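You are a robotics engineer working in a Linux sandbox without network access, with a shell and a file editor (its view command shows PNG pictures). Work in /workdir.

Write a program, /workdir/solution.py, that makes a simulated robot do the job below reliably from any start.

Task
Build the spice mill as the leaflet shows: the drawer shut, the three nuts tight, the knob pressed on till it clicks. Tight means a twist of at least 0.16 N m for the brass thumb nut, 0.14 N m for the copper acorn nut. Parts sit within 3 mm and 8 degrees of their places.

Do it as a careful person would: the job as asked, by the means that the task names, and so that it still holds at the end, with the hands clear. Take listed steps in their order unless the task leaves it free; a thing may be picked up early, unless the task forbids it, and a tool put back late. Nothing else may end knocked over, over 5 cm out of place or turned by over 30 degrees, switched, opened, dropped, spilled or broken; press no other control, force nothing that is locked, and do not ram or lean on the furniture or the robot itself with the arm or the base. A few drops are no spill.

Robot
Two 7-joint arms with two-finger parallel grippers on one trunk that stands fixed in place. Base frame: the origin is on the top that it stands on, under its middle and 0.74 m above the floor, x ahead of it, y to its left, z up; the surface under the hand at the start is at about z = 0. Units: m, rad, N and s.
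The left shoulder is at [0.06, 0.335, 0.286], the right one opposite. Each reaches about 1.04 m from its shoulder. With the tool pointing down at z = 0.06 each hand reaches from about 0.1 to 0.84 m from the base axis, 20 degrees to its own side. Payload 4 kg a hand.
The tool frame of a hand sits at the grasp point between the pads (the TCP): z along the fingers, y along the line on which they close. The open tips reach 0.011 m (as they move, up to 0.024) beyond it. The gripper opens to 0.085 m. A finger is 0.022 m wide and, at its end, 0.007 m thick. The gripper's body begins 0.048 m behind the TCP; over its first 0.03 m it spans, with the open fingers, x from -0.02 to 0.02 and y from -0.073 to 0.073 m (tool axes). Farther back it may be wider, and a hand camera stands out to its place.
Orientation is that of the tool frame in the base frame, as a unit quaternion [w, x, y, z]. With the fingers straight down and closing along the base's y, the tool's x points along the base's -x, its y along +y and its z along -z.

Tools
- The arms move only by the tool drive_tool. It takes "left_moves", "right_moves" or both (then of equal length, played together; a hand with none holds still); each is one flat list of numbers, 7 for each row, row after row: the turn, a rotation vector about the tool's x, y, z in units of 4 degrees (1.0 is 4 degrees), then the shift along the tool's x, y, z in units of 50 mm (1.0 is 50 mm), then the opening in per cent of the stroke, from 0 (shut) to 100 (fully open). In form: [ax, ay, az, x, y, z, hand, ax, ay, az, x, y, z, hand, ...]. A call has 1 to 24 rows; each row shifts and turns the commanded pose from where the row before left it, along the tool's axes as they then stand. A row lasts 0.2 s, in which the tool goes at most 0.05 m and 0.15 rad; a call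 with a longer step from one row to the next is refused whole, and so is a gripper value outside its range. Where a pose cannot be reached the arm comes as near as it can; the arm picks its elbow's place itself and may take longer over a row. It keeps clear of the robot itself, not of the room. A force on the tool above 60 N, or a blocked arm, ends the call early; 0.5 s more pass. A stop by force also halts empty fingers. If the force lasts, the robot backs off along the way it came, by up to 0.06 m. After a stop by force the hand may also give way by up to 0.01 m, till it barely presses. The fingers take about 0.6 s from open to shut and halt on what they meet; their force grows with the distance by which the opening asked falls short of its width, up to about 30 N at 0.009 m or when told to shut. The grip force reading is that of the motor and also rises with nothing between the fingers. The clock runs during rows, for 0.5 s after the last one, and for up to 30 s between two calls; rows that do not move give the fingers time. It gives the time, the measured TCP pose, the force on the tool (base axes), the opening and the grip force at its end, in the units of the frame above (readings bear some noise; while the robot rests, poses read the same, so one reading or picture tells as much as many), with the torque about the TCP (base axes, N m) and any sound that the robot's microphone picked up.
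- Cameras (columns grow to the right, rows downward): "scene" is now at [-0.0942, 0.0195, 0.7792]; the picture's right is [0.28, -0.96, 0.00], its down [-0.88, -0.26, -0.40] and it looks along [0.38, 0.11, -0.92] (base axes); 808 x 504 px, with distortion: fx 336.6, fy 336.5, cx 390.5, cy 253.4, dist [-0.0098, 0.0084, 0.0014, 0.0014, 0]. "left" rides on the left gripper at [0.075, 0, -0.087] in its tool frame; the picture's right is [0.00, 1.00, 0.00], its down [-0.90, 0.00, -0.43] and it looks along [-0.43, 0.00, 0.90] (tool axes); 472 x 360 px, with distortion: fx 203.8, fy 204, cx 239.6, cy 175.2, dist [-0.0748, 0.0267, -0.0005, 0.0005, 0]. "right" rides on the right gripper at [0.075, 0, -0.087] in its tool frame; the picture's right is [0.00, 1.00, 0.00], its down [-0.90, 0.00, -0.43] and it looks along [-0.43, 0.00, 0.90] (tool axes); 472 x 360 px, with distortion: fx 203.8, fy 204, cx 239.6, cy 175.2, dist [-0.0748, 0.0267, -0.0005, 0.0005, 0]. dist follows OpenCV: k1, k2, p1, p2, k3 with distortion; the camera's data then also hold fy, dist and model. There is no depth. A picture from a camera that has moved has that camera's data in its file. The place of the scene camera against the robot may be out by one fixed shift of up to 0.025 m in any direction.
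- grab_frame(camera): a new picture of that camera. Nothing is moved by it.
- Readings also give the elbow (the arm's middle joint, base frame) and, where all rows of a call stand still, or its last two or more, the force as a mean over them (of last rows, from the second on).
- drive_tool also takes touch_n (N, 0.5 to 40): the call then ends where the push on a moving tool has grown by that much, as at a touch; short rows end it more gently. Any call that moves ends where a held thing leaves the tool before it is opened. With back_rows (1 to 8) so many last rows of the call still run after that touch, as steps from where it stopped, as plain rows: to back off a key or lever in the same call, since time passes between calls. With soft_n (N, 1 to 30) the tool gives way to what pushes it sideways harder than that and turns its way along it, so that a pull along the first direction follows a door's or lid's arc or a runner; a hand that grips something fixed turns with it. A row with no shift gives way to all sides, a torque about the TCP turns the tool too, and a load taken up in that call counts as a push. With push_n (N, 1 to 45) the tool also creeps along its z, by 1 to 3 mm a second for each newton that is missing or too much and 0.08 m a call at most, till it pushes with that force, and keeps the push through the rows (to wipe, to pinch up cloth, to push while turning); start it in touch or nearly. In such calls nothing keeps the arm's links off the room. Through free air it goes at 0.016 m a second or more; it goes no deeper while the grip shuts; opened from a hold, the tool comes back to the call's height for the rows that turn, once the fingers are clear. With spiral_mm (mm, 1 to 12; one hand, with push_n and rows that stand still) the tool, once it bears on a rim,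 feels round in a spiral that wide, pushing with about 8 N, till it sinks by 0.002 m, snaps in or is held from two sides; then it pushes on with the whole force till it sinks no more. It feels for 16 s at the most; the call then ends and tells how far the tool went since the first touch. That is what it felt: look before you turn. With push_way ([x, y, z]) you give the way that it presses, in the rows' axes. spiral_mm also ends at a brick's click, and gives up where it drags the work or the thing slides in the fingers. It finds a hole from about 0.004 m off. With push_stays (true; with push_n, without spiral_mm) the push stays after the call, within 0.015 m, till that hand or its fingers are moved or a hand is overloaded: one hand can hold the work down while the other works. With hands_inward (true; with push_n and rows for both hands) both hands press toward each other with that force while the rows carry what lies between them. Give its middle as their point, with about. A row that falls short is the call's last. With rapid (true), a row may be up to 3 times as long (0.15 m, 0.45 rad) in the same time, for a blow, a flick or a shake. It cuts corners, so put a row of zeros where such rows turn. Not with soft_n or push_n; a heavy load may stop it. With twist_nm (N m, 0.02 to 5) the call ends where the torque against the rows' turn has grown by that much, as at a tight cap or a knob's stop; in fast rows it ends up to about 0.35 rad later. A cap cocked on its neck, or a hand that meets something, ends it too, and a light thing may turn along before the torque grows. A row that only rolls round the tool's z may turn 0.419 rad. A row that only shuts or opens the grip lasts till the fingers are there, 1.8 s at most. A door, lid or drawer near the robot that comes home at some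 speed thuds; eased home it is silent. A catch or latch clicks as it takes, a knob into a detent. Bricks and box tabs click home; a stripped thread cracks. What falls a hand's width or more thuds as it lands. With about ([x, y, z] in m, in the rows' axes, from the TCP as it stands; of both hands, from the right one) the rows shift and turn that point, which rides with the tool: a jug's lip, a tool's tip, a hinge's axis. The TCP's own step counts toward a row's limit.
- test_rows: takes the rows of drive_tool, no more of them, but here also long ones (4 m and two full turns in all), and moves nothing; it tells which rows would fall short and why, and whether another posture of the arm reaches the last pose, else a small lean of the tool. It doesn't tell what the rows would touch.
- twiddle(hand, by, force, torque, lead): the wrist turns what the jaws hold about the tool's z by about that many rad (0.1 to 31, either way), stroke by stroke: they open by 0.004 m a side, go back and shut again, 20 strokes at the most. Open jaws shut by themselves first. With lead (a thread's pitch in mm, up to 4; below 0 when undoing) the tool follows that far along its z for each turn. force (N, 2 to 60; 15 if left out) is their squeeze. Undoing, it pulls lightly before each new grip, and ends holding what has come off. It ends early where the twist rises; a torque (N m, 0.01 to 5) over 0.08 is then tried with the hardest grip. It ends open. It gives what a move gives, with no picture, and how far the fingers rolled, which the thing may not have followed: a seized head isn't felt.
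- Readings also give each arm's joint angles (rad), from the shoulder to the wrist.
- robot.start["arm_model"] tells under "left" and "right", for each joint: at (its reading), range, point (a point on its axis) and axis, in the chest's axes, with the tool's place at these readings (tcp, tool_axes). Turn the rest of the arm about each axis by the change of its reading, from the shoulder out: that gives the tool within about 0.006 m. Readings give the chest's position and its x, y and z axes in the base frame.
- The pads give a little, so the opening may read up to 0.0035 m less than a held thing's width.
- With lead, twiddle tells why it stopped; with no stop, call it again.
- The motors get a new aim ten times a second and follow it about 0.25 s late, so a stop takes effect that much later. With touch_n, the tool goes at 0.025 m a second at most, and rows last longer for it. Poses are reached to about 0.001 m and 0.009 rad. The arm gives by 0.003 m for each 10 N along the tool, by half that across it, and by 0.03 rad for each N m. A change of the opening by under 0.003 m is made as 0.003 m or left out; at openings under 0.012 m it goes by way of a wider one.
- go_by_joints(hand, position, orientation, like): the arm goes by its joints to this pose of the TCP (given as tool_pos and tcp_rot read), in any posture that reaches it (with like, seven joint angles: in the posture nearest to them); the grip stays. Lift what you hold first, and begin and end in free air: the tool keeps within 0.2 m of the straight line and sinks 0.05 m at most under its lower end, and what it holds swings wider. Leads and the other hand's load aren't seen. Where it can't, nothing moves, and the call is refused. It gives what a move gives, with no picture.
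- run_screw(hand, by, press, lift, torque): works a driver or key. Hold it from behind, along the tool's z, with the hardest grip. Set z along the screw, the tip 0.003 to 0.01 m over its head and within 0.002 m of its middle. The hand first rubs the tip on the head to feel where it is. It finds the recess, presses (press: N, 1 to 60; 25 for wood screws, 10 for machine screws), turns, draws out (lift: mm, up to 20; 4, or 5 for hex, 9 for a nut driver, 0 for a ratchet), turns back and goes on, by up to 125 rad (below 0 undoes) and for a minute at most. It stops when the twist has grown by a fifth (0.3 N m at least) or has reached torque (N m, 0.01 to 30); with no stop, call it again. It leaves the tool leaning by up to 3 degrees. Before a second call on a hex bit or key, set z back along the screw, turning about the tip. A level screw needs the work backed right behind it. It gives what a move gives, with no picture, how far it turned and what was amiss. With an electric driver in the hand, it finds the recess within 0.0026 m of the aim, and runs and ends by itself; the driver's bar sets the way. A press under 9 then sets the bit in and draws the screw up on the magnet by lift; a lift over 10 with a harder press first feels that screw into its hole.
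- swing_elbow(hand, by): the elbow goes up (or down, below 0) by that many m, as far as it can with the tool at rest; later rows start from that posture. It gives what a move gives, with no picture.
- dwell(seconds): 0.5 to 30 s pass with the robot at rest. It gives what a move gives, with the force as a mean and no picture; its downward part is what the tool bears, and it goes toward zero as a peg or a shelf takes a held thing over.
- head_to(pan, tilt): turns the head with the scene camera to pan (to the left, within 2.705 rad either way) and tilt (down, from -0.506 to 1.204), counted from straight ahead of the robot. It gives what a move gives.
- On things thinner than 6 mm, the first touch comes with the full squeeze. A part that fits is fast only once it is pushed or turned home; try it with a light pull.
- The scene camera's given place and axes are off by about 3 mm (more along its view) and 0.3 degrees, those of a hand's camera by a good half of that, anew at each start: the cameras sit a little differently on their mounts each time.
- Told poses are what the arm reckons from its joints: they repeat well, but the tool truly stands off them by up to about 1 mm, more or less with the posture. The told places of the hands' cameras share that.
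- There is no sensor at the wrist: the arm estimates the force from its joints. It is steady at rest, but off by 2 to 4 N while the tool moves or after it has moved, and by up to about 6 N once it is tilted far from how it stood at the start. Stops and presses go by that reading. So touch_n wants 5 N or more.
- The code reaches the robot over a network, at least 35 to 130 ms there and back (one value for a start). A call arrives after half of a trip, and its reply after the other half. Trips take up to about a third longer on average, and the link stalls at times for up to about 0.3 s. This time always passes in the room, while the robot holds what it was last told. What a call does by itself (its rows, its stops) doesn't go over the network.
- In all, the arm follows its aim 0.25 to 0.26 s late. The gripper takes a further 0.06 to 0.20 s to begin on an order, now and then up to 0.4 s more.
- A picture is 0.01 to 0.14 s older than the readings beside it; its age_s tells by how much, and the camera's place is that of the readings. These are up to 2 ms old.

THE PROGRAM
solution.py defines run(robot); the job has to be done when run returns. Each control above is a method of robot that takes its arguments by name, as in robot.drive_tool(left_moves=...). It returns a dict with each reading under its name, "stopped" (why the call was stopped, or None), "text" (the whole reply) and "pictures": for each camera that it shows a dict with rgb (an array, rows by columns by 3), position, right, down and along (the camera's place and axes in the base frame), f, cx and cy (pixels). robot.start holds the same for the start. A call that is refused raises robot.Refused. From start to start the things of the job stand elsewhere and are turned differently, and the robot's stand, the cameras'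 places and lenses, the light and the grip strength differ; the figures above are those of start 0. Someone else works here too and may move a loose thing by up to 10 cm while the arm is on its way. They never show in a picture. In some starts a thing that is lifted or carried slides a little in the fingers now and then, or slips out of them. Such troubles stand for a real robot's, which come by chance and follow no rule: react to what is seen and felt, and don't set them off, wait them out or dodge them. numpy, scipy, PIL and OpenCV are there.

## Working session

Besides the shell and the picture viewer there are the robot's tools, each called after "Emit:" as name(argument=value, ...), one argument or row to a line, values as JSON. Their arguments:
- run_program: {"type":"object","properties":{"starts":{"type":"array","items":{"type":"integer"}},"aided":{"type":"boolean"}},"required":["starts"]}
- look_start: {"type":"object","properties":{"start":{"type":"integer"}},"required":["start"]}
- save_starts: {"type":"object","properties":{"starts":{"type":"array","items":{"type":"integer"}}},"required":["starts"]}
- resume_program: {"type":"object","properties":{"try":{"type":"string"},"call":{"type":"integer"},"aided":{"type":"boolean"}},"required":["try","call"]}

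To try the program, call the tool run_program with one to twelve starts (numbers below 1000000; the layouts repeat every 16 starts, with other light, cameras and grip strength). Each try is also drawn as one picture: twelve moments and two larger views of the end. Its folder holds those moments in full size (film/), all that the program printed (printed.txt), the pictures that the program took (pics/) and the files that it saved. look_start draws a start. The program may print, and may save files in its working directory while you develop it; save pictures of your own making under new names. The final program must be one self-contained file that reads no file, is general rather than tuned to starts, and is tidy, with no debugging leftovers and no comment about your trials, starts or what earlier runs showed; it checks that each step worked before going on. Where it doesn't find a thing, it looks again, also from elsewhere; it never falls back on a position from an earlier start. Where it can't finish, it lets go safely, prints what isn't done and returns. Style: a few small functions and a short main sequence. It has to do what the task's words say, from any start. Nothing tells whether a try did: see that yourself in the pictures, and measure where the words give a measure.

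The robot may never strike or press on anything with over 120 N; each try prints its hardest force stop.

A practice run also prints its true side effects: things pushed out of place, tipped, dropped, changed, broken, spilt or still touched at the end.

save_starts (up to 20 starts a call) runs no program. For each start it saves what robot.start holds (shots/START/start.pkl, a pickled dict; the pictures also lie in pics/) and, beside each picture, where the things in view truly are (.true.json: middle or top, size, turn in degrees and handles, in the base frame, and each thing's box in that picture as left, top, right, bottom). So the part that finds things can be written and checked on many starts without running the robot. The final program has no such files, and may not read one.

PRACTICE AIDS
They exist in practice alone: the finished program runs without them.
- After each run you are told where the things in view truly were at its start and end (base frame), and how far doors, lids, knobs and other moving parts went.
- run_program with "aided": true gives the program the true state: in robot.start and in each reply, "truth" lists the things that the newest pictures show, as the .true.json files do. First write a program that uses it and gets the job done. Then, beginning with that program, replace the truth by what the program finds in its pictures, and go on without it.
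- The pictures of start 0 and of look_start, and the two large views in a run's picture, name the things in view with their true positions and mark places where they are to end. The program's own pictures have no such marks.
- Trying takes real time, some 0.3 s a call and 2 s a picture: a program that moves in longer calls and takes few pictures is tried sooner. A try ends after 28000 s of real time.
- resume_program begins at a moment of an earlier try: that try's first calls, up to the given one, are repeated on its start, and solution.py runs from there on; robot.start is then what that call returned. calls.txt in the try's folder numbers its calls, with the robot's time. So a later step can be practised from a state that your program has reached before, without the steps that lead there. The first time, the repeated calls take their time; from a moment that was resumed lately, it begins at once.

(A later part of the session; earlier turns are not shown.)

```bash
cd /workdir && cat src/e_arms.py
```

```text
# ---------------------------------------------------------------- arms

STROKE, PLAY, SLIDE, WIND = 0.0853, 0.011, 0.022, 1.8
UPPER_ARM, FOREARM, WRIST = 0.4208, 0.3143, 0.3095
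READY, PARKED = (0.25, 1.42, 0, 1.47, 0), (-0.2, 0.9, 0, 1.5, 0)
MARGINS = np.array([0.002, 0.004, 0.008, 0.016, 0.06])
CELL = 0.002
ENDWAYS = turn('x', [90, 270])


def fingertip(opening):
    """How far the fingertips reach beyond the TCP."""
    return np.interp(opening, [0, 0.017, 0.03, 0.043, 0.06, 0.072, STROKE], [0.0241, 0.0245, 0.0238, 0.0223, 0.0192, 0.016, 0.011])


def hand_solids(opening):
    """The two fingers, the palm, the body and the cameras, in the tool's frame."""
    half, tip = 500 * opening, 1000 * fingertip(opening)
    sections = [(19.5, 4, 68, -78), (17, half - 1, half + 31, tip - 49), (19.5, half + 1, half + 17, tip - 41),
                (11, half, half + 17, tip - 38), (11, half, half + 14, tip - 20), (11, half, half + 7.5, tip - 10), (11, half, half + 7.5, tip)]
    finger = np.array([[(x, outer, z), (-x, outer, z), (-x, inner, z), (x, inner, z)] for x, inner, outer, z in sections]) / 1000
    return [finger, finger * (-1, -1, 1), loft(CORNERS, [(20, 27, -78), (20, 27, -56), (11, 27, -48), (0, 0, -48)]),
            block(76, 84, -150, -76), block(48, 46, -118, -74, x=78), block(60, 100, -190, -130, x=60)]


@lru_cache(None)
def hand_points(opening):
    return np.float32(np.concatenate([surface(quads(grid), 0.007 if i < 2 else 0.01) for i, grid in enumerate(hand_solids(opening))]))


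# Where a part may be gripped, how wide it is there, and how far the fingertips go past that spot; the best place first.
GRIPS = {
    'box': [(combos(all_round(180), mm(0, 37, 67), all_round(180)), 33.5, 8)],
    'drawer': [(mm(0, -13, 23) @ turn('z', [90, 270]), 56.1, 11)],
    'spindle': [(mm(z=[62, 48, 78, 90]), 9.5, 5), (mm(z=12), 29.5, 7)],
    'ring': [(mm(z=19), 49.3, 5), (mm(z=13), 49.3, 4)],
    'hopper': [(mm(z=33), 71, 8), (mm(z=3), 54.5, 5)],
    'pillar': [(mm(z=29), 16.3, 12), (mm(z=20.5), 16.3, 5), (mm(z=20.5) @ ENDWAYS, 41, 5)],
    'bridge': [(mm(z=4), 20.5, 5), (mm([25, -25], 0, 4), 13.5, 2), (mm([50, -50], 0, 4), 20.5, 3)],
    'thumb nut': [(mm(z=9), 22.5, 5), (mm(z=7.6) @ ENDWAYS, 15.2, 5)],
    'crank': [(mm(z=6) @ all_round(180), 18, 3.5), (combos(mm([30, 48], 0, 5), all_round(180)), 12, 3)],
    'acorn nut': [(mm(z=8), 20.5, 5), (mm(z=12) @ ENDWAYS, 24, 5)],
    'knob': [(mm(z=20), 28.8, 10), (mm(z=15.6) @ ENDWAYS, 31.2, 6)],
}
Grips = namedtuple('Grips', 'poses widths costs')


@lru_cache(None)
def grips(kind):
    """The tool's poses on a part, at all slants that keep the hand itself off the part."""
    part, found = KDTree(SHAPES[kind].points), []
    for rank, (spots, width, depth) in enumerate(GRIPS[kind]):
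        body, tip = hand_points(width / 1000 + PLAY), fingertip(width / 1000)
        if kind == 'box':  # one finger goes into its hole, which the shape lacks
            body = body[body[:, 2] < tip - 0.02]
        for spot, slant, shallow in product(spots.reshape(-1, 4, 4), range(-150, 151, 15), (0, 1, -1)):
            past = (depth + 2.5 * ('nut' in kind and abs(slant) > 40)) * (1 - 0.3 * abs(shallow))
            pose = spot @ turn('y', slant) @ DOWN @ mm(6 * shallow * np.sign(slant), 0, past) @ shift(z=-tip)
            if part.query(moved(pose, body), distance_upper_bound=0.01)[0].min() > 0.0035:
                found.append((pose, width / 1000, 2 * rank + (0, 0.7, 2)[shallow] + abs(slant) / 45))
    return Grips(*map(np.array, zip(*found)))


def twins(kind):
    """The turns that leave a part as it was."""
    ends = [SAME, mm(z=41) @ DOWN] if kind == 'pillar' else SAME
    return combos(all_round(15 if SHAPES[kind].round else 180 if kind == 'bridge' else 360), ends)


def cells(points):
    """The rows and columns of the height map under the points."""
    return np.clip(np.int32((points[..., 0] + 0.3) / CELL), 0, 749), np.clip(np.int32((points[..., 1] + 1) / CELL), 0, 999)


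class Heights:
    """A map of how high everything stands, grown by each of the margins; and what can't be passed over."""

    def __init__(self, things):
        top, self.wall = np.full((750, 1000), -1, np.float32), np.array([0, 0, 0, -9])
        for thing in things:
            if thing.kind != 'robot':
                np.maximum.at(top, cells(thing.points), thing.points[:, 2])
            if thing.kind == 'leaflet':
                self.wall = inv(thing.pose @ shift(y=0.21))[1]
        self.top, self.grown = top, []
        for margin in MARGINS:
            size = 2 * round(margin / CELL) + 1
            kind = cv2.MORPH_ELLIPSE if 3 < size < 20 else cv2.MORPH_RECT
            self.grown.append(cv2.dilate(top, cv2.getStructuringElement(kind, (size, size))) + margin)

    def gap(self, points, grade):
        """For each set of points, how far it could sink and still keep that margin."""
        return (points[..., 2] - self.grown[grade][cells(points)]).min(-1)

    def room(self, points, tall=1.0):
        """For each set of points, how far it is from the wall behind the leaflet and from the robot's posts, taken as so tall."""
        x, y, z = np.moveaxis(points, -1, 0)
        posts = [np.maximum(np.hypot(x - a / 1000, y - b / 1000) - 0.045, z - tall) for a, b in POSTS]
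        return np.min([-(points @ self.wall[:3] + self.wall[3]), *posts], (0, -1))

    def risk(self, poses, points):
        """A cost for the points at each of the poses: 0 if well clear, infinite if they touch."""
        points = moved(np.float32(poses), points)
        risk = np.select([self.gap(points, grade) < 0 for grade in range(4)], [np.inf, 3, 1, 0.3], 0)
        return np.where((points[..., 2].min(-1) < 0.001) | (self.room(points) < 0.02), np.inf, risk)


class Hand:
    """An arm with its gripper and camera. Its joints are reckoned with the elbow straight up."""

    def __init__(self, robot, side):
        self.robot, self.side, self.reading = robot, side, robot.start
        self.index, self.sign = (0, 1) if side == 'left' else (1, -1)
        self.shoulder = np.array([0.06, 0.33 * self.sign, 0.286])
        self.mount = camera_mount(robot.start['pictures'][side])
        self.asked, self.parked, self.home = STROKE, False, 0.0
        self.load, self.grip, self.width = None, SAME, 0.0
        self.clicked, self.by_wall, self.knocks = False, False, 0
        self.aim, self.misses = SAME, []  # where it last went, and where this step has gone wrong before

    @property
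    def pose(self):
        pose = shift(*self.reading[self.side + '_tool_pos'])
        pose[:3, :3] = Rotation.from_quat(np.roll(self.reading[self.side + '_tcp_rot'], -1)).as_matrix()
        return pose

    @property
    def opening(self):
        return self.reading[self.side + '_opening']

    @property
    def roll(self):
        return self.sign * self.reading[self.side + '_joint angles'][6]

    def joints(self, tools):
        x, y, z = (place(tools) - WRIST * tools[..., :3, 2] - self.shoulder).T
        swing, out = np.arctan2(y, x), np.hypot(x, y)
        bend = np.arccos(np.clip((out ** 2 + z ** 2 - UPPER_ARM ** 2 - FOREARM ** 2) / (2 * UPPER_ARM * FOREARM), -1, 1))
        lean = np.arctan2(out, z) - np.arctan2(FOREARM * np.sin(bend), UPPER_ARM + FOREARM * np.cos(bend))
        wrist = turn('y', -np.degrees(lean + bend)) @ turn('z', -np.degrees(swing)) @ tools
        return np.stack([swing * self.sign, lean, bend, np.arctan2(wrist[..., 1, 2], wrist[..., 0, 2]),
                         np.radians(tilt(wrist)), np.arctan2(-wrist[..., 2, 1], wrist[..., 2, 0])], -1)

    def tool(self, joints):
        swing, lean, bend, twist, nod, roll = np.degrees(joints).T
        return (shift(*self.shoulder) @ turn('z', swing * self.sign) @ turn('y', lean) @ shift(z=UPPER_ARM) @ turn('y', bend)
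                @ shift(z=FOREARM) @ turn('z', twist) @ turn('y', nod) @ shift(z=WRIST) @ turn('z', roll + 180))

    def strain(self, tools, heights):
        """A cost for each tool pose: infinite where the arm can't take it or would touch something."""
        swing, lean, bend, twist, nod, roll = self.joints(tools).T
        wrist = place(tools) - WRIST * tools[:, :3, 2]
        elbow = self.shoulder + UPPER_ARM * np.c_[np.sin(lean) * np.cos(swing), np.sin(lean) * np.sin(swing) * self.sign, np.cos(lean)]
        links = np.r_[np.linspace(wrist + 0.15 * tools[:, :3, 2], wrist, 4), np.linspace(wrist, elbow, 6)].swapaxes(0, 1)
        able = ((bend > 0.3) & (bend < 2.45) & (lean > 0.05) & (abs(swing) < 1.9) & (abs(twist) < 2.2) & (nod > 0.15) & (nod < 1.95)
                & (abs(roll) < 2.75) & (heights.gap(links, 4) > 0) & (heights.room(links, 0.4) > 0.06) & (wrist[:, 2] > 0.07))
        slant = (180 - tilt(tools)) / 45
        cost = (roll / 2.6) ** 4 + (twist / 1.8) ** 2 + ((bend - 1.45) / 1.05) ** 6 + slant ** 2 + slant
        cost += sum(3 * (norm((tools - miss) * (2, 2, 2, 8), axis=(1, 2)) < 1.5) for miss in self.misses)
        return np.where(able, cost, np.inf)

    def call(self, name, **arguments):
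        self.reading = getattr(self.robot, name)(**arguments)
        self.clicked |= 'heard: snap' in self.reading['text']
        if any(words in str(self.reading['stopped']) for words in ('passed its limit', 'was blocked')):
            self.knocks += 1
            if self.knocks > 3:
                raise Danger(f'the {self.side} arm keeps running into things')
        if self.load and self.opening < self.width - 0.006:
            kind, self.load = self.load.kind, None
            raise Trouble(f'the {kind} slipped out of the fingers')
        return self.reading['stopped']

    def drive(self, *poses, step=0.04, swing=0.13, **options):
        """Goes straight from pose to pose. Returns why it was stopped, if it was."""
        rows, now = [], self.pose
        for pose in poses:
            spin, way = rotvec(inv(now) @ pose), place(pose) - place(now)
            count = int(max(norm(way) / step, norm(spin) / swing)) + 1
            for i in range(count):
                axes = now[:3, :3] @ Rotation.from_rotvec(spin * i / count).as_matrix()
                rows.append([*np.degrees(spin) / 4 / count, *way @ axes / 0.05 / count, 100 * self.asked / STROKE])
            now = pose
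        for first in range(0, len(rows), 24):
            if self.call('drive_tool', **{self.side + '_moves': np.ravel(rows[first:first + 24]).tolist()}, **options):
                break
        return self.reading['stopped']

    def rise(self, height, **options):
        return self.drive(shift(z=height) @ self.pose, **options)

    def press(self, force, rows=2, **options):
        """Pushes straight down."""
        self.drive(*[self.pose] * rows, push_n=force, push_way=(-self.pose[2, :3]).tolist(), **options)

    def open_to(self, opening):
        self.asked = min(opening, STROKE)
        self.drive(self.pose)

    def screw(self, height, torque):
        """Gives a nut one stroke and goes back, open, to that height. Returns the turn, and whether a twist ended it."""
        stopped = self.call('twiddle', hand=self.side, by=max(WIND - self.roll, 0.2), lead=1.0, torque=torque)
        turned, self.asked = self.reading['fingers rolled'], self.opening
        if not 0.026 < self.opening < 0.04:
            raise Trouble('the fingers lost the nut')
        self.wind_back(height)
        return turned, bool(stopped)

    def try_nut(self, height, torque):
        """Whether a nut holds against that twist, in the hardest grip."""
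        opening = self.asked
        self.open_to(0)
        stopped = self.drive(self.pose @ turn('z', 45), swing=0.12, twist_nm=torque)
        self.open_to(opening)
        self.wind_back(height)
        return bool(stopped)

    def wind_back(self, height):
        self.drive(*self.pose @ turn('z', np.degrees(-WIND - self.roll) * np.array([0.5, 1])), swing=0.3)
        self.raise_elbow()
        self.settle(shift(z=height) @ upright(self.pose @ DOWN) @ DOWN)

    def raise_elbow(self):
        """The elbow sags sideways as the tool turns; beside the wall there is little room for that."""
        if abs(self.reading[self.side + '_joint angles'][2]) > (0.2 if self.by_wall else 0.7):
            with suppress(self.robot.Refused):
                self.call('swing_elbow', hand=self.side, by=0.3)

    def settle(self, pose):
        """Takes out what a move has left over."""
        for _ in range(4):
            if norm(place(pose) - place(self.pose)) > 0.0006:
                self.drive(shift(*0.25 * (place(self.pose) - place(pose))) @ pose)

    def headroom(self, poses, heights):
        """How much higher than these poses the hand and its load are clear of everything."""
        load = moved(self.grip, self.load.shape.points) if self.load else np.zeros((0, 3))
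        points = moved(poses, np.r_[hand_points(round(self.opening, 3)), load])
        return np.clip(np.maximum(-heights.gap(points, 3), 0.02 - points[..., 2].min(-1)), 0, 0.3)

    def ways(self, goal, heights):
        """Paths to the goal, from a wide swing to a straight line, each lifted as far as is needed."""
        ends = self.joints(np.array([self.pose, goal]))
        ends[0, 5] = np.unwrap([self.roll, ends[0, 5]])[1]
        swing = self.tool(np.linspace(*ends, 3 + int(abs((ends[1] - ends[0]) * (30, 30, 15, 8, 8, 6)).max())))
        line = np.linspace(place(self.pose), place(goal), len(swing))
        for bow in (1, 0.5, 0):
            way = swing.copy()
            way[:, :3, 3] = line + (place(swing) - line) * (bow, bow, 0)
            high = way[:, 2, 3] + self.headroom(shift(z=-SLIDE * bool(self.load)) @ way, heights)
            high = np.minimum(np.maximum.accumulate(high), np.maximum.accumulate(high[::-1])[::-1])
            way[:, 2, 3] = [high[max(i - 2, 0):i + 3].max() for i in range(len(way))]
            yield way

    def travel(self, goal, heights):
        """Takes the hand and its load over everything to the goal."""
        self.aim = goal
        way = min(self.ways(goal, heights), key=lambda way: np.minimum(self.strain(way, heights), 30).mean() + 20 * way[:, 2, 3].mean()
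                  + 30 * (heights.room(moved(way, hand_points(STROKE))) < 0.02).mean())
        for stretch in np.split(way, range(1, len(way), 5 if self.by_wall else 24)):
            if self.drive(*stretch) or norm(place(stretch[-1]) - place(self.pose)) > 0.03:
                raise Trouble(f'the {self.side} arm was held up on its way')
            self.raise_elbow()
        if self.drive(goal, step=0.025):
            raise Trouble(f'the {self.side} hand met something on its way down')

    def fold(self, posture):
        pose = self.tool([self.home, *posture])
        self.call('go_by_joints', hand=self.side, position=place(pose).tolist(), like=[-self.home, posture[0], 0, *posture[1:]],
                  orientation=np.roll(Rotation.from_matrix(pose[:3, :3]).as_quat(), 1).tolist())
        self.parked = posture is PARKED

    def look(self):
        picture = self.robot.grab_frame(camera=self.side)['pictures'][self.side]
        view = View(picture)
        view.pose = self.pose @ self.mount
        for grid in hand_solids(self.opening)[:4]:
            view.free &= view.clear_of(moved(self.pose, quads(grid)))
        return view
```

```bash
cd /workdir && cat src/f_bench.py
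```

```text
# ---------------------------------------------------------------- the bench

GENTLY = {'step': 0.003, 'touch_n': 6}
REGRIP = 5
SURVEYS = [((-0.36, -0.12, 0.12, 0.36), (-0.36, -0.1)), ((-0.48, -0.24, 0, 0.24, 0.48), (-0.45, -0.25, -0.05))]
OBLIQUE = combos(turn('z', [-30, 0, 30]), np.r_[turn('y', [-12, -25]), turn('z', [180]) @ turn('y', 62)])
ASKEW = np.array([SAME, *(way @ mm(z=z) @ turn('x', dip) @ inv(way) for way in all_round(30) for z, dip in ((3, 8), (6, 16), (6, 36)))])


class Bench:
    """The two hands and all that is known about the table. The mill is the box and what is fitted to it."""

    def __init__(self, robot):
        self.robot, self.hands = robot, [Hand(robot, side) for side in ('left', 'right')]
        self.fixed, self.loose, self.mill = [Thing('robot', SAME)], [], []
        self.reserved = []  # room that is kept free on the table
        self.offered = []  # where a part that has been set on the mill, but not yet seen there, should be

    @property
    def things(self):
        return self.fixed + self.loose + self.mill

    @property
    def area(self):
        return self.the('leaflet').pose

    def the(self, kind):
        for thing in self.things:
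            if thing.kind == kind:
                return thing
        raise Trouble(f'no {kind} is to be seen')

    def heights(self, *without):
        return Heights([thing for thing in self.things if thing not in without])

    def other(self, hand):
        return self.hands[1 - hand.index]

    def add_to_mill(self, thing):
        self.loose.remove(thing)
        self.mill.append(thing)
        self.offered = []

    def park(self, hand):
        if not hand.parked:
            with suppress(Trouble):
                hand.travel(hand.tool([hand.home, *READY]), self.heights())
            hand.fold(PARKED)

    def use(self, hand):
        self.park(self.other(hand))
        if hand.parked:
            hand.fold(READY)

    # ------------------------------------------------------------ looking

    def find_bearings(self):
        """Finds the leaflet, which marks the back of the table, and a place of rest for each arm."""
        for hand in self.hands:
            hand.rise(0.42 - hand.pose[2, 3])
        pan, dip = self.robot.start['head pan, tilt']
        for aside in (0, 0.5, -0.5, 0):
            if leaflet := find_leaflet(View(self.robot.grab_frame(camera='scene')['pictures']['scene'])):
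                self.fixed.append(Thing('leaflet', upright(leaflet.pose)))
                break
            self.robot.head_to(pan=pan + aside, tilt=dip - 0.2)
        for hand in self.hands:
            hand.home, hand.by_wall = 0.1, moved(inv(self.area), hand.shoulder)[0, 1] > -0.25
            while (inv(self.area) @ hand.tool([hand.home, *READY]))[1, 3] > 0.03 and hand.home > -0.6:
                hand.home -= 0.05
            hand.fold(PARKED)

    def look_at(self, point, distance, ways=combos(all_round(15), turn('y', [-25, -12, 0, 15, 30]))):
        """Takes a picture of the point, if a hand can get there."""
        heights = self.heights()
        poses = combos(shift(*point), ways, DOWN, shift(*-moved(self.hands[0].mount, np.array([0, 0, distance]))[0]))
        cost = np.array([hand.strain(poses, heights) + hand.parked for hand in self.hands])
        cost += 10 * heights.risk(shift(z=-0.03) @ poses, 1.2 * hand_points(STROKE))
        if np.isinf(cost.min()):
            return []
        hand, pose = self.hands[cost.argmin() // len(poses)], poses[cost.argmin() % len(poses)]
        self.use(hand)
        hand.asked = STROKE
        with suppress(Trouble):
            hand.travel(pose, heights)
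        return [hand.look()]

    def survey(self, closely=False):
        """Looks over the whole table, more closely if something is missing, and finds every part anew."""
        views, before = [], self.loose
        for across, along in SURVEYS[::-1] if closely else SURVEYS:
            spots = moved(self.area, np.array(list(product(across, along, [0]))))
            for spot in sorted(spots, key=lambda spot: spot[1] / (spot[0] + 0.2)):
                views += self.look_at(spot, 0.33)
            fit(self.the('leaflet'), views, (0.02, 0.02, 0, 0, 0, 0.03), tries=4000)
            search = Search(views, self.fixed, self.area)
            if self.mill:
                self.follow_mill(search.find('box'))
            for thing in self.mill[1:]:
                search.add(thing)
            wanted = Counter([*LOOKS, 'pillar', 'thumb nut']) - Counter(thing.kind for thing in self.mill)
            found = [search.find(kind) for kind in wanted.elements()]
            self.loose = [thing for thing in found if thing]
            if all(found):
                break
        for thing in list(self.loose):
            as_before = not before or any(norm(thing.middle - old.middle) < 0.004 and tilt(old.pose) < 3 for old in before)
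            if thing.kind not in ('box', 'board') and (tilt(thing.pose) > 25 or not as_before) and self.inspect(thing) < 0.22:
                self.loose.remove(thing)
        for kind in (wanted - Counter(thing.kind for thing in self.loose)).elements():
            self.loose += self.hunt(kind, views)

    def hunt(self, kind, views):
        """Looks closely for a missing part: on the seat where it was last set, then wherever something odd shows."""
        for seat in self.offered:
            with suppress(Trouble):
                if seat.kind == kind:
                    return [self.find_on_mill(seat)]
        found = Search(views, self.things, self.area).suspects(kind)
        ratings = [self.inspect(thing) for thing in found]
        return [found[np.argmax(ratings)]] if max(ratings, default=0) > 0.16 else []

    def look_round(self, thing):
        return [view for side in (0, 120, 240) for view in self.look_at(thing.middle, 0.19, turn('z', side) @ OBLIQUE)]

    def inspect(self, thing):
        """Looks closely from three sides at which way up a thing lies, and whether it leans on something. Returns the rating."""
        views, others = self.look_round(thing), set(self.things) - {thing}
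        poses = np.concatenate([resting(thing.kind, degrees, 20) for degrees in LOOKS[thing.kind][1]])
        poses = shift(*thing.middle[:2]) @ poses
        points = moved(poses, thing.shape.points)
        lifts = np.maximum(self.heights(thing).top[cells(points)] - points[..., 2], 0).max(1)
        poses = [thing.pose, *poses[lifts > 0], *shift(z=lifts) @ poses]
        found, ratings = best_fits([Thing(thing.kind, pose) for pose in poses], views, others)
        leaning = [Thing(thing.kind, guess.pose) for guess in found if lifts.any()]
        ratings = [*ratings, *(rate_leaning(guess, views, others, 2000) for guess in leaning)]
        if views:
            thing.pose = (found + leaning)[np.argmax(ratings)].pose
        return max(ratings)

    def find_on_mill(self, seat):
        """Looks closely from three sides at whether a part sits on its seat or lies askew there."""
        views, ways = self.look_round(seat), mm(y=np.arange(-46, 51, 4)) if seat.kind == 'drawer' else ASKEW
        found, leeway = [Thing(seat.kind, pose) for pose in seat.pose @ ways], (0.002, 0.002, 0.002, 0.05, 0.05, 0.1 * (seat.kind == 'crank'))
        ratings = [fit(thing, views, leeway, others=self.mill) + 0.03 * (thing is found[0]) for thing in found]
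        if max(ratings) < 0.18:
            raise Trouble(f'the {seat.kind} is not on the mill')
        return found[np.argmax(ratings)]

    def follow_mill(self, box):
        """Takes over a new pose of the box, which may have been found back to front."""
        if box:
            change = min(box.pose @ all_round(180) @ inv(self.mill[0].pose), key=lambda change: abs(heading(change)))
            for thing in self.mill + self.offered:
                thing.pose = change @ thing.pose

    def fit_mill(self, pose, view):
        """Lays the mill on the picture, from this pose of the box. Returns the rating and the new pose."""
        for leeway in ((0.008, 0.008, 0, 0, 0, 0.08), (0.002, 0.002, 0.002, 0, 0, 0.02)):
            parts = [Thing(thing.kind, pose @ inv(self.mill[0].pose) @ thing.pose) for thing in self.mill]
            steady = [part for part in parts if part.kind not in ('drawer', 'crank', 'knob')]
            change, rating = align(steady, [view], np.array(leeway), parts + self.loose)
            pose = change @ pose
        return rating, pose

    def see_mill(self, view):
        """Corrects the mill's pose by a picture that shows enough of it, with a wider search if it has been pushed."""
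        if sum(part.shown([view], self.things) for part in self.mill) < 200:
            return
        for pushes in ([SAME], combos(mm(*np.mgrid[-24:25:12, -24:25:12]), turn('z', np.arange(-20, 21, 10)))):
            rating, pose = max((self.fit_mill(upright(self.mill[0].pose) @ push, view) for push in pushes), key=lambda found: found[0])
            if rating > 0.22:
                return self.follow_mill(Thing('box', pose))
        raise Trouble('the mill is no longer where it was')

    # ------------------------------------------------------------ planning

    def costs(self, tools, openings, heights):
        """What each of these tool poses costs each hand."""
        cost = np.array([hand.strain(tools, heights) + hand.strain(shift(z=0.07) @ tools, heights) for hand in self.hands]) / 2
        for opening in np.unique(openings):
            able = np.isfinite(cost).any(0) & (openings == opening)
            sight = moved(tools[able], np.linspace((0.01, 0, 0), place(self.hands[0].mount), 15))
            cost[:, able] += heights.risk(shift(z=0.002) @ tools[able], hand_points(opening)) + 2 * (heights.gap(sight, 2) < 0)
        return cost

    def holds(self, kind, pose, heights):
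        """For each hand and grip, the cost and the tool's pose of the best way to hold a part at that pose."""
        tools, count = combos(pose, twins(kind), grips(kind).poses), len(twins(kind))
        cost = self.costs(tools, np.tile(grips(kind).widths, count) + PLAY, heights).reshape(2, count, -1)
        return cost.min(1) + grips(kind).costs / 2, tools[cost.argmin(1) * cost.shape[2] + np.arange(cost.shape[2])]

    def effort(self, thing, *without):
        """What the easiest grip on the thing costs."""
        return self.holds(thing.kind, thing.pose, self.heights(thing, *without))[0].min()

    def free_spots(self, thing):
        """Some roomy places where the thing can lie. One that has tipped over is let go nearly upright, or first on its side."""
        heights = Heights([other for other in self.things if other is not thing] + self.reserved)
        rests = resting(thing.kind, LOOKS[thing.kind][1][0], 45)
        if thing.tipped:
            rests = shift(z=0.003) @ np.concatenate([resting(thing.kind, degrees, 45) for degrees in (20 if 'nut' in thing.kind else 10, 85)])
        poses = combos(self.area, shift(*np.mgrid[-0.45:0.46:0.025, -0.5:-0.08:0.025]), rests)
        middles, points = moved(poses, thing.shape.middle[None])[:, 0], moved(poses, thing.shape.points[::20])
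        cost = norm(middles - (0.4, 0, 0), axis=1) + 0.3 * (heights.gap(points, 4) < 0) + 9 * (heights.gap(points, 3) < 0)
        spots = []
        while len(spots) < (48 if thing.tipped else 12) and cost.min() < 9:
            spots.append(poses[cost.argmin()])
            cost[(norm(middles - middles[cost.argmin()], axis=1) < 0.12) & np.isclose(poses, spots[-1])[:, :3, :3].all((1, 2))] = 9
        return spots

    def fetch(self, thing, goals, extra=0):
        """Takes the thing in a grip that suits the goals; sets it down in between if that is better. Returns the hand."""
        for _ in range(4):
            self.make_room(thing)
            heights = self.heights(thing)
            start, tools = self.holds(thing.kind, thing.pose, heights)
            end = np.mean([self.holds(thing.kind, goal, heights)[0] for goal in goals], 0) + extra
            cost, stop = start + end, None
            for spot in self.free_spots(thing) if cost.min() > end.min() + REGRIP else []:
                between = self.holds(thing.kind, spot, heights)[0]
                detour = start + between + REGRIP + min((between + end).min(), 30)
                if detour.min() < cost.min():
                    cost, stop = detour, spot
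            hand = self.pick(thing, cost, tools)
            if stop is None:
                return hand
            self.put_down(hand, stop)
        raise Trouble(f'no grip on the {thing.kind} suits its seat')

    def make_room(self, thing):
        """Puts a neighbour aside if that leaves no good grip on the thing."""
        effort = self.effort(thing)
        near = [other for other in self.loose if other is not thing and other.kind not in ('box', 'board') and effort > REGRIP
                and norm(other.middle - thing.middle) < other.shape.radius + thing.shape.radius + 0.04]
        efforts = [self.effort(thing, other) + self.effort(other) + REGRIP for other in near]
        if min(efforts, default=np.inf) < effort:
            self.put_aside(near[np.argmin(efforts)])

    def put_aside(self, thing):
        heights = self.heights(thing)
        start, tools = self.holds(thing.kind, thing.pose, heights)
        cost, spot = min(((start + self.holds(thing.kind, spot, heights)[0], spot) for spot in self.free_spots(thing)), key=lambda way: way[0].min())
        self.put_down(self.pick(thing, cost, tools), spot)

    # ------------------------------------------------------------ handling

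    def pick(self, thing, cost, tools):
        """Takes the thing in the cheapest of these ways. Returns the hand."""
        if np.isinf(cost.min()):
            raise Trouble(f'the {thing.kind} cannot be gripped where it lies')
        best = np.unravel_index(cost.argmin(), cost.shape)
        hand, grip, heights, width = self.hands[best[0]], inv(thing.pose) @ tools[best], self.heights(), grips(thing.kind).widths[best[1]]
        self.use(hand)
        hand.open_to(STROKE)
        above, turning = hand.headroom(tools[best], heights), 0 if thing.shape.round and tilt(thing.pose) < 10 else 0.08
        for height in (above + 0.05, above):
            hand.travel(shift(z=height) @ thing.pose @ grip, heights)
            if fit(thing, [hand.look()], (0.005, 0.005, 0, 0, 0, turning), others=self.things) < 0.15:
                raise Trouble(f'the {thing.kind} is no longer where it was')
        hand.asked = min(width + PLAY, STROKE)
        hand.drive(shift(z=above) @ thing.pose @ grip)
        hand.drive(thing.pose @ grip, step=0.005, touch_n=8)
        if norm(place(hand.pose) - place(thing.pose @ grip)) > 0.004:
            raise Trouble(f'the fingers met something on their way to the {thing.kind}')
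        hand.settle(thing.pose @ grip)
        hand.open_to(0)
        if abs(hand.opening - width) > 0.004:
            raise Trouble(f'the fingers did not close on the {thing.kind}')
        hand.load, hand.grip, hand.width = thing, inv(grip), width
        hand.grip[[0, 2], 3] = (inv(hand.pose) @ thing.pose)[[0, 2], 3]
        hand.rise(0.02, step=0.007)
        return hand

    def carry(self, hand, goal):
        """Brings the load to just above the goal. Returns how it is turned there, and a picture."""
        thing, heights = hand.load, self.heights(hand.load)
        tools = goal @ twins(thing.kind) @ inv(hand.grip)
        cost = [self.costs(shift(z=lift) @ tools, hand.width + PLAY, heights)[hand.index] + 2000 * lift for lift in (0, 0.006)]
        if np.isinf(np.min(cost)):
            raise Trouble(f'the {thing.kind} cannot be set down as it is held')
        best = np.argmin(cost) % len(tools)
        hand.travel(shift(z=hand.headroom(tools[best], heights)) @ tools[best], heights)
        return twins(thing.kind)[best], self.see_load(hand)

    def see_load(self, hand):
        """Sees how the load sits in the fingers: about as it was gripped, or where it has slid to. Returns the picture."""
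        thing, view, across = hand.load, hand.look(), hand.pose[:3, 1]
        thing.pose, slid = hand.pose @ hand.grip, Thing(thing.kind, shift(z=-0.008) @ hand.pose @ hand.grip)
        frame = shift(*place(hand.pose @ shift(z=0.017))) @ turn('z', np.degrees(np.arctan2(-across[0], across[1])))
        fit(slid, [view], (0.007, 0, 0.013, 0, 0.15, 0), frame=frame, tries=20000)
        tipping = 0.2 if thing.kind == 'ring' else 0.05 * (thing.shape.radius > 0.04 and thing.kind != 'hopper')
        leeway = (0.0025, 0, 0.0008 + 0.002 * (thing.kind in ('spindle', 'ring')), 0, tipping, 0.04 * (thing.kind == 'bridge'))
        as_gripped, as_slid = (fit(guess, [view], leeway, frame=frame, tries=4000) for guess in (thing, slid))
        if as_slid > as_gripped + 0.16:
            thing.pose = slid.pose
        hand.grip = inv(hand.pose) @ shift(*-0.0005 * frame[:3, 0]) @ thing.pose  # blur makes a near thing seem smaller, so farther
        return view

    def lower(self, hand, goal):
        """Lowers the load from straight above till it bears. Returns how far above the goal it then is."""
        tool = goal @ inv(hand.grip)
        hand.settle(shift(z=hand.pose[2, 3] - tool[2, 3] - 0.008) @ tool)
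        hand.drive(shift(z=-0.002) @ tool, **GENTLY)
        return hand.pose[2, 3] - tool[2, 3]

    def let_go(self, hand):
        """Opens the fingers a little and draws them away upward."""
        if hand.load:
            hand.load.pose, hand.load = hand.pose @ hand.grip, None
        hand.open_to(hand.opening + PLAY)
        hand.rise(hand.headroom(hand.pose, self.heights()), step=0.01)
        hand.open_to(STROKE)

    def put_down(self, hand, spot):
        thing, self.offered = hand.load, []
        if self.lower(hand, spot @ self.carry(hand, spot)[0]) > 0.007:
            raise Trouble(f'the {thing.kind} met something as it was set down')
        self.let_go(hand)
        thing.pose = upright(spot) if tilt(spot) < 25 else spot
        fit(thing, [hand.look()], (0.008, 0.008, 0, 0, 0, 0.1), others=self.things)
        if tilt(spot) > 5 and thing.kind != 'spindle':
            self.inspect(thing)
```

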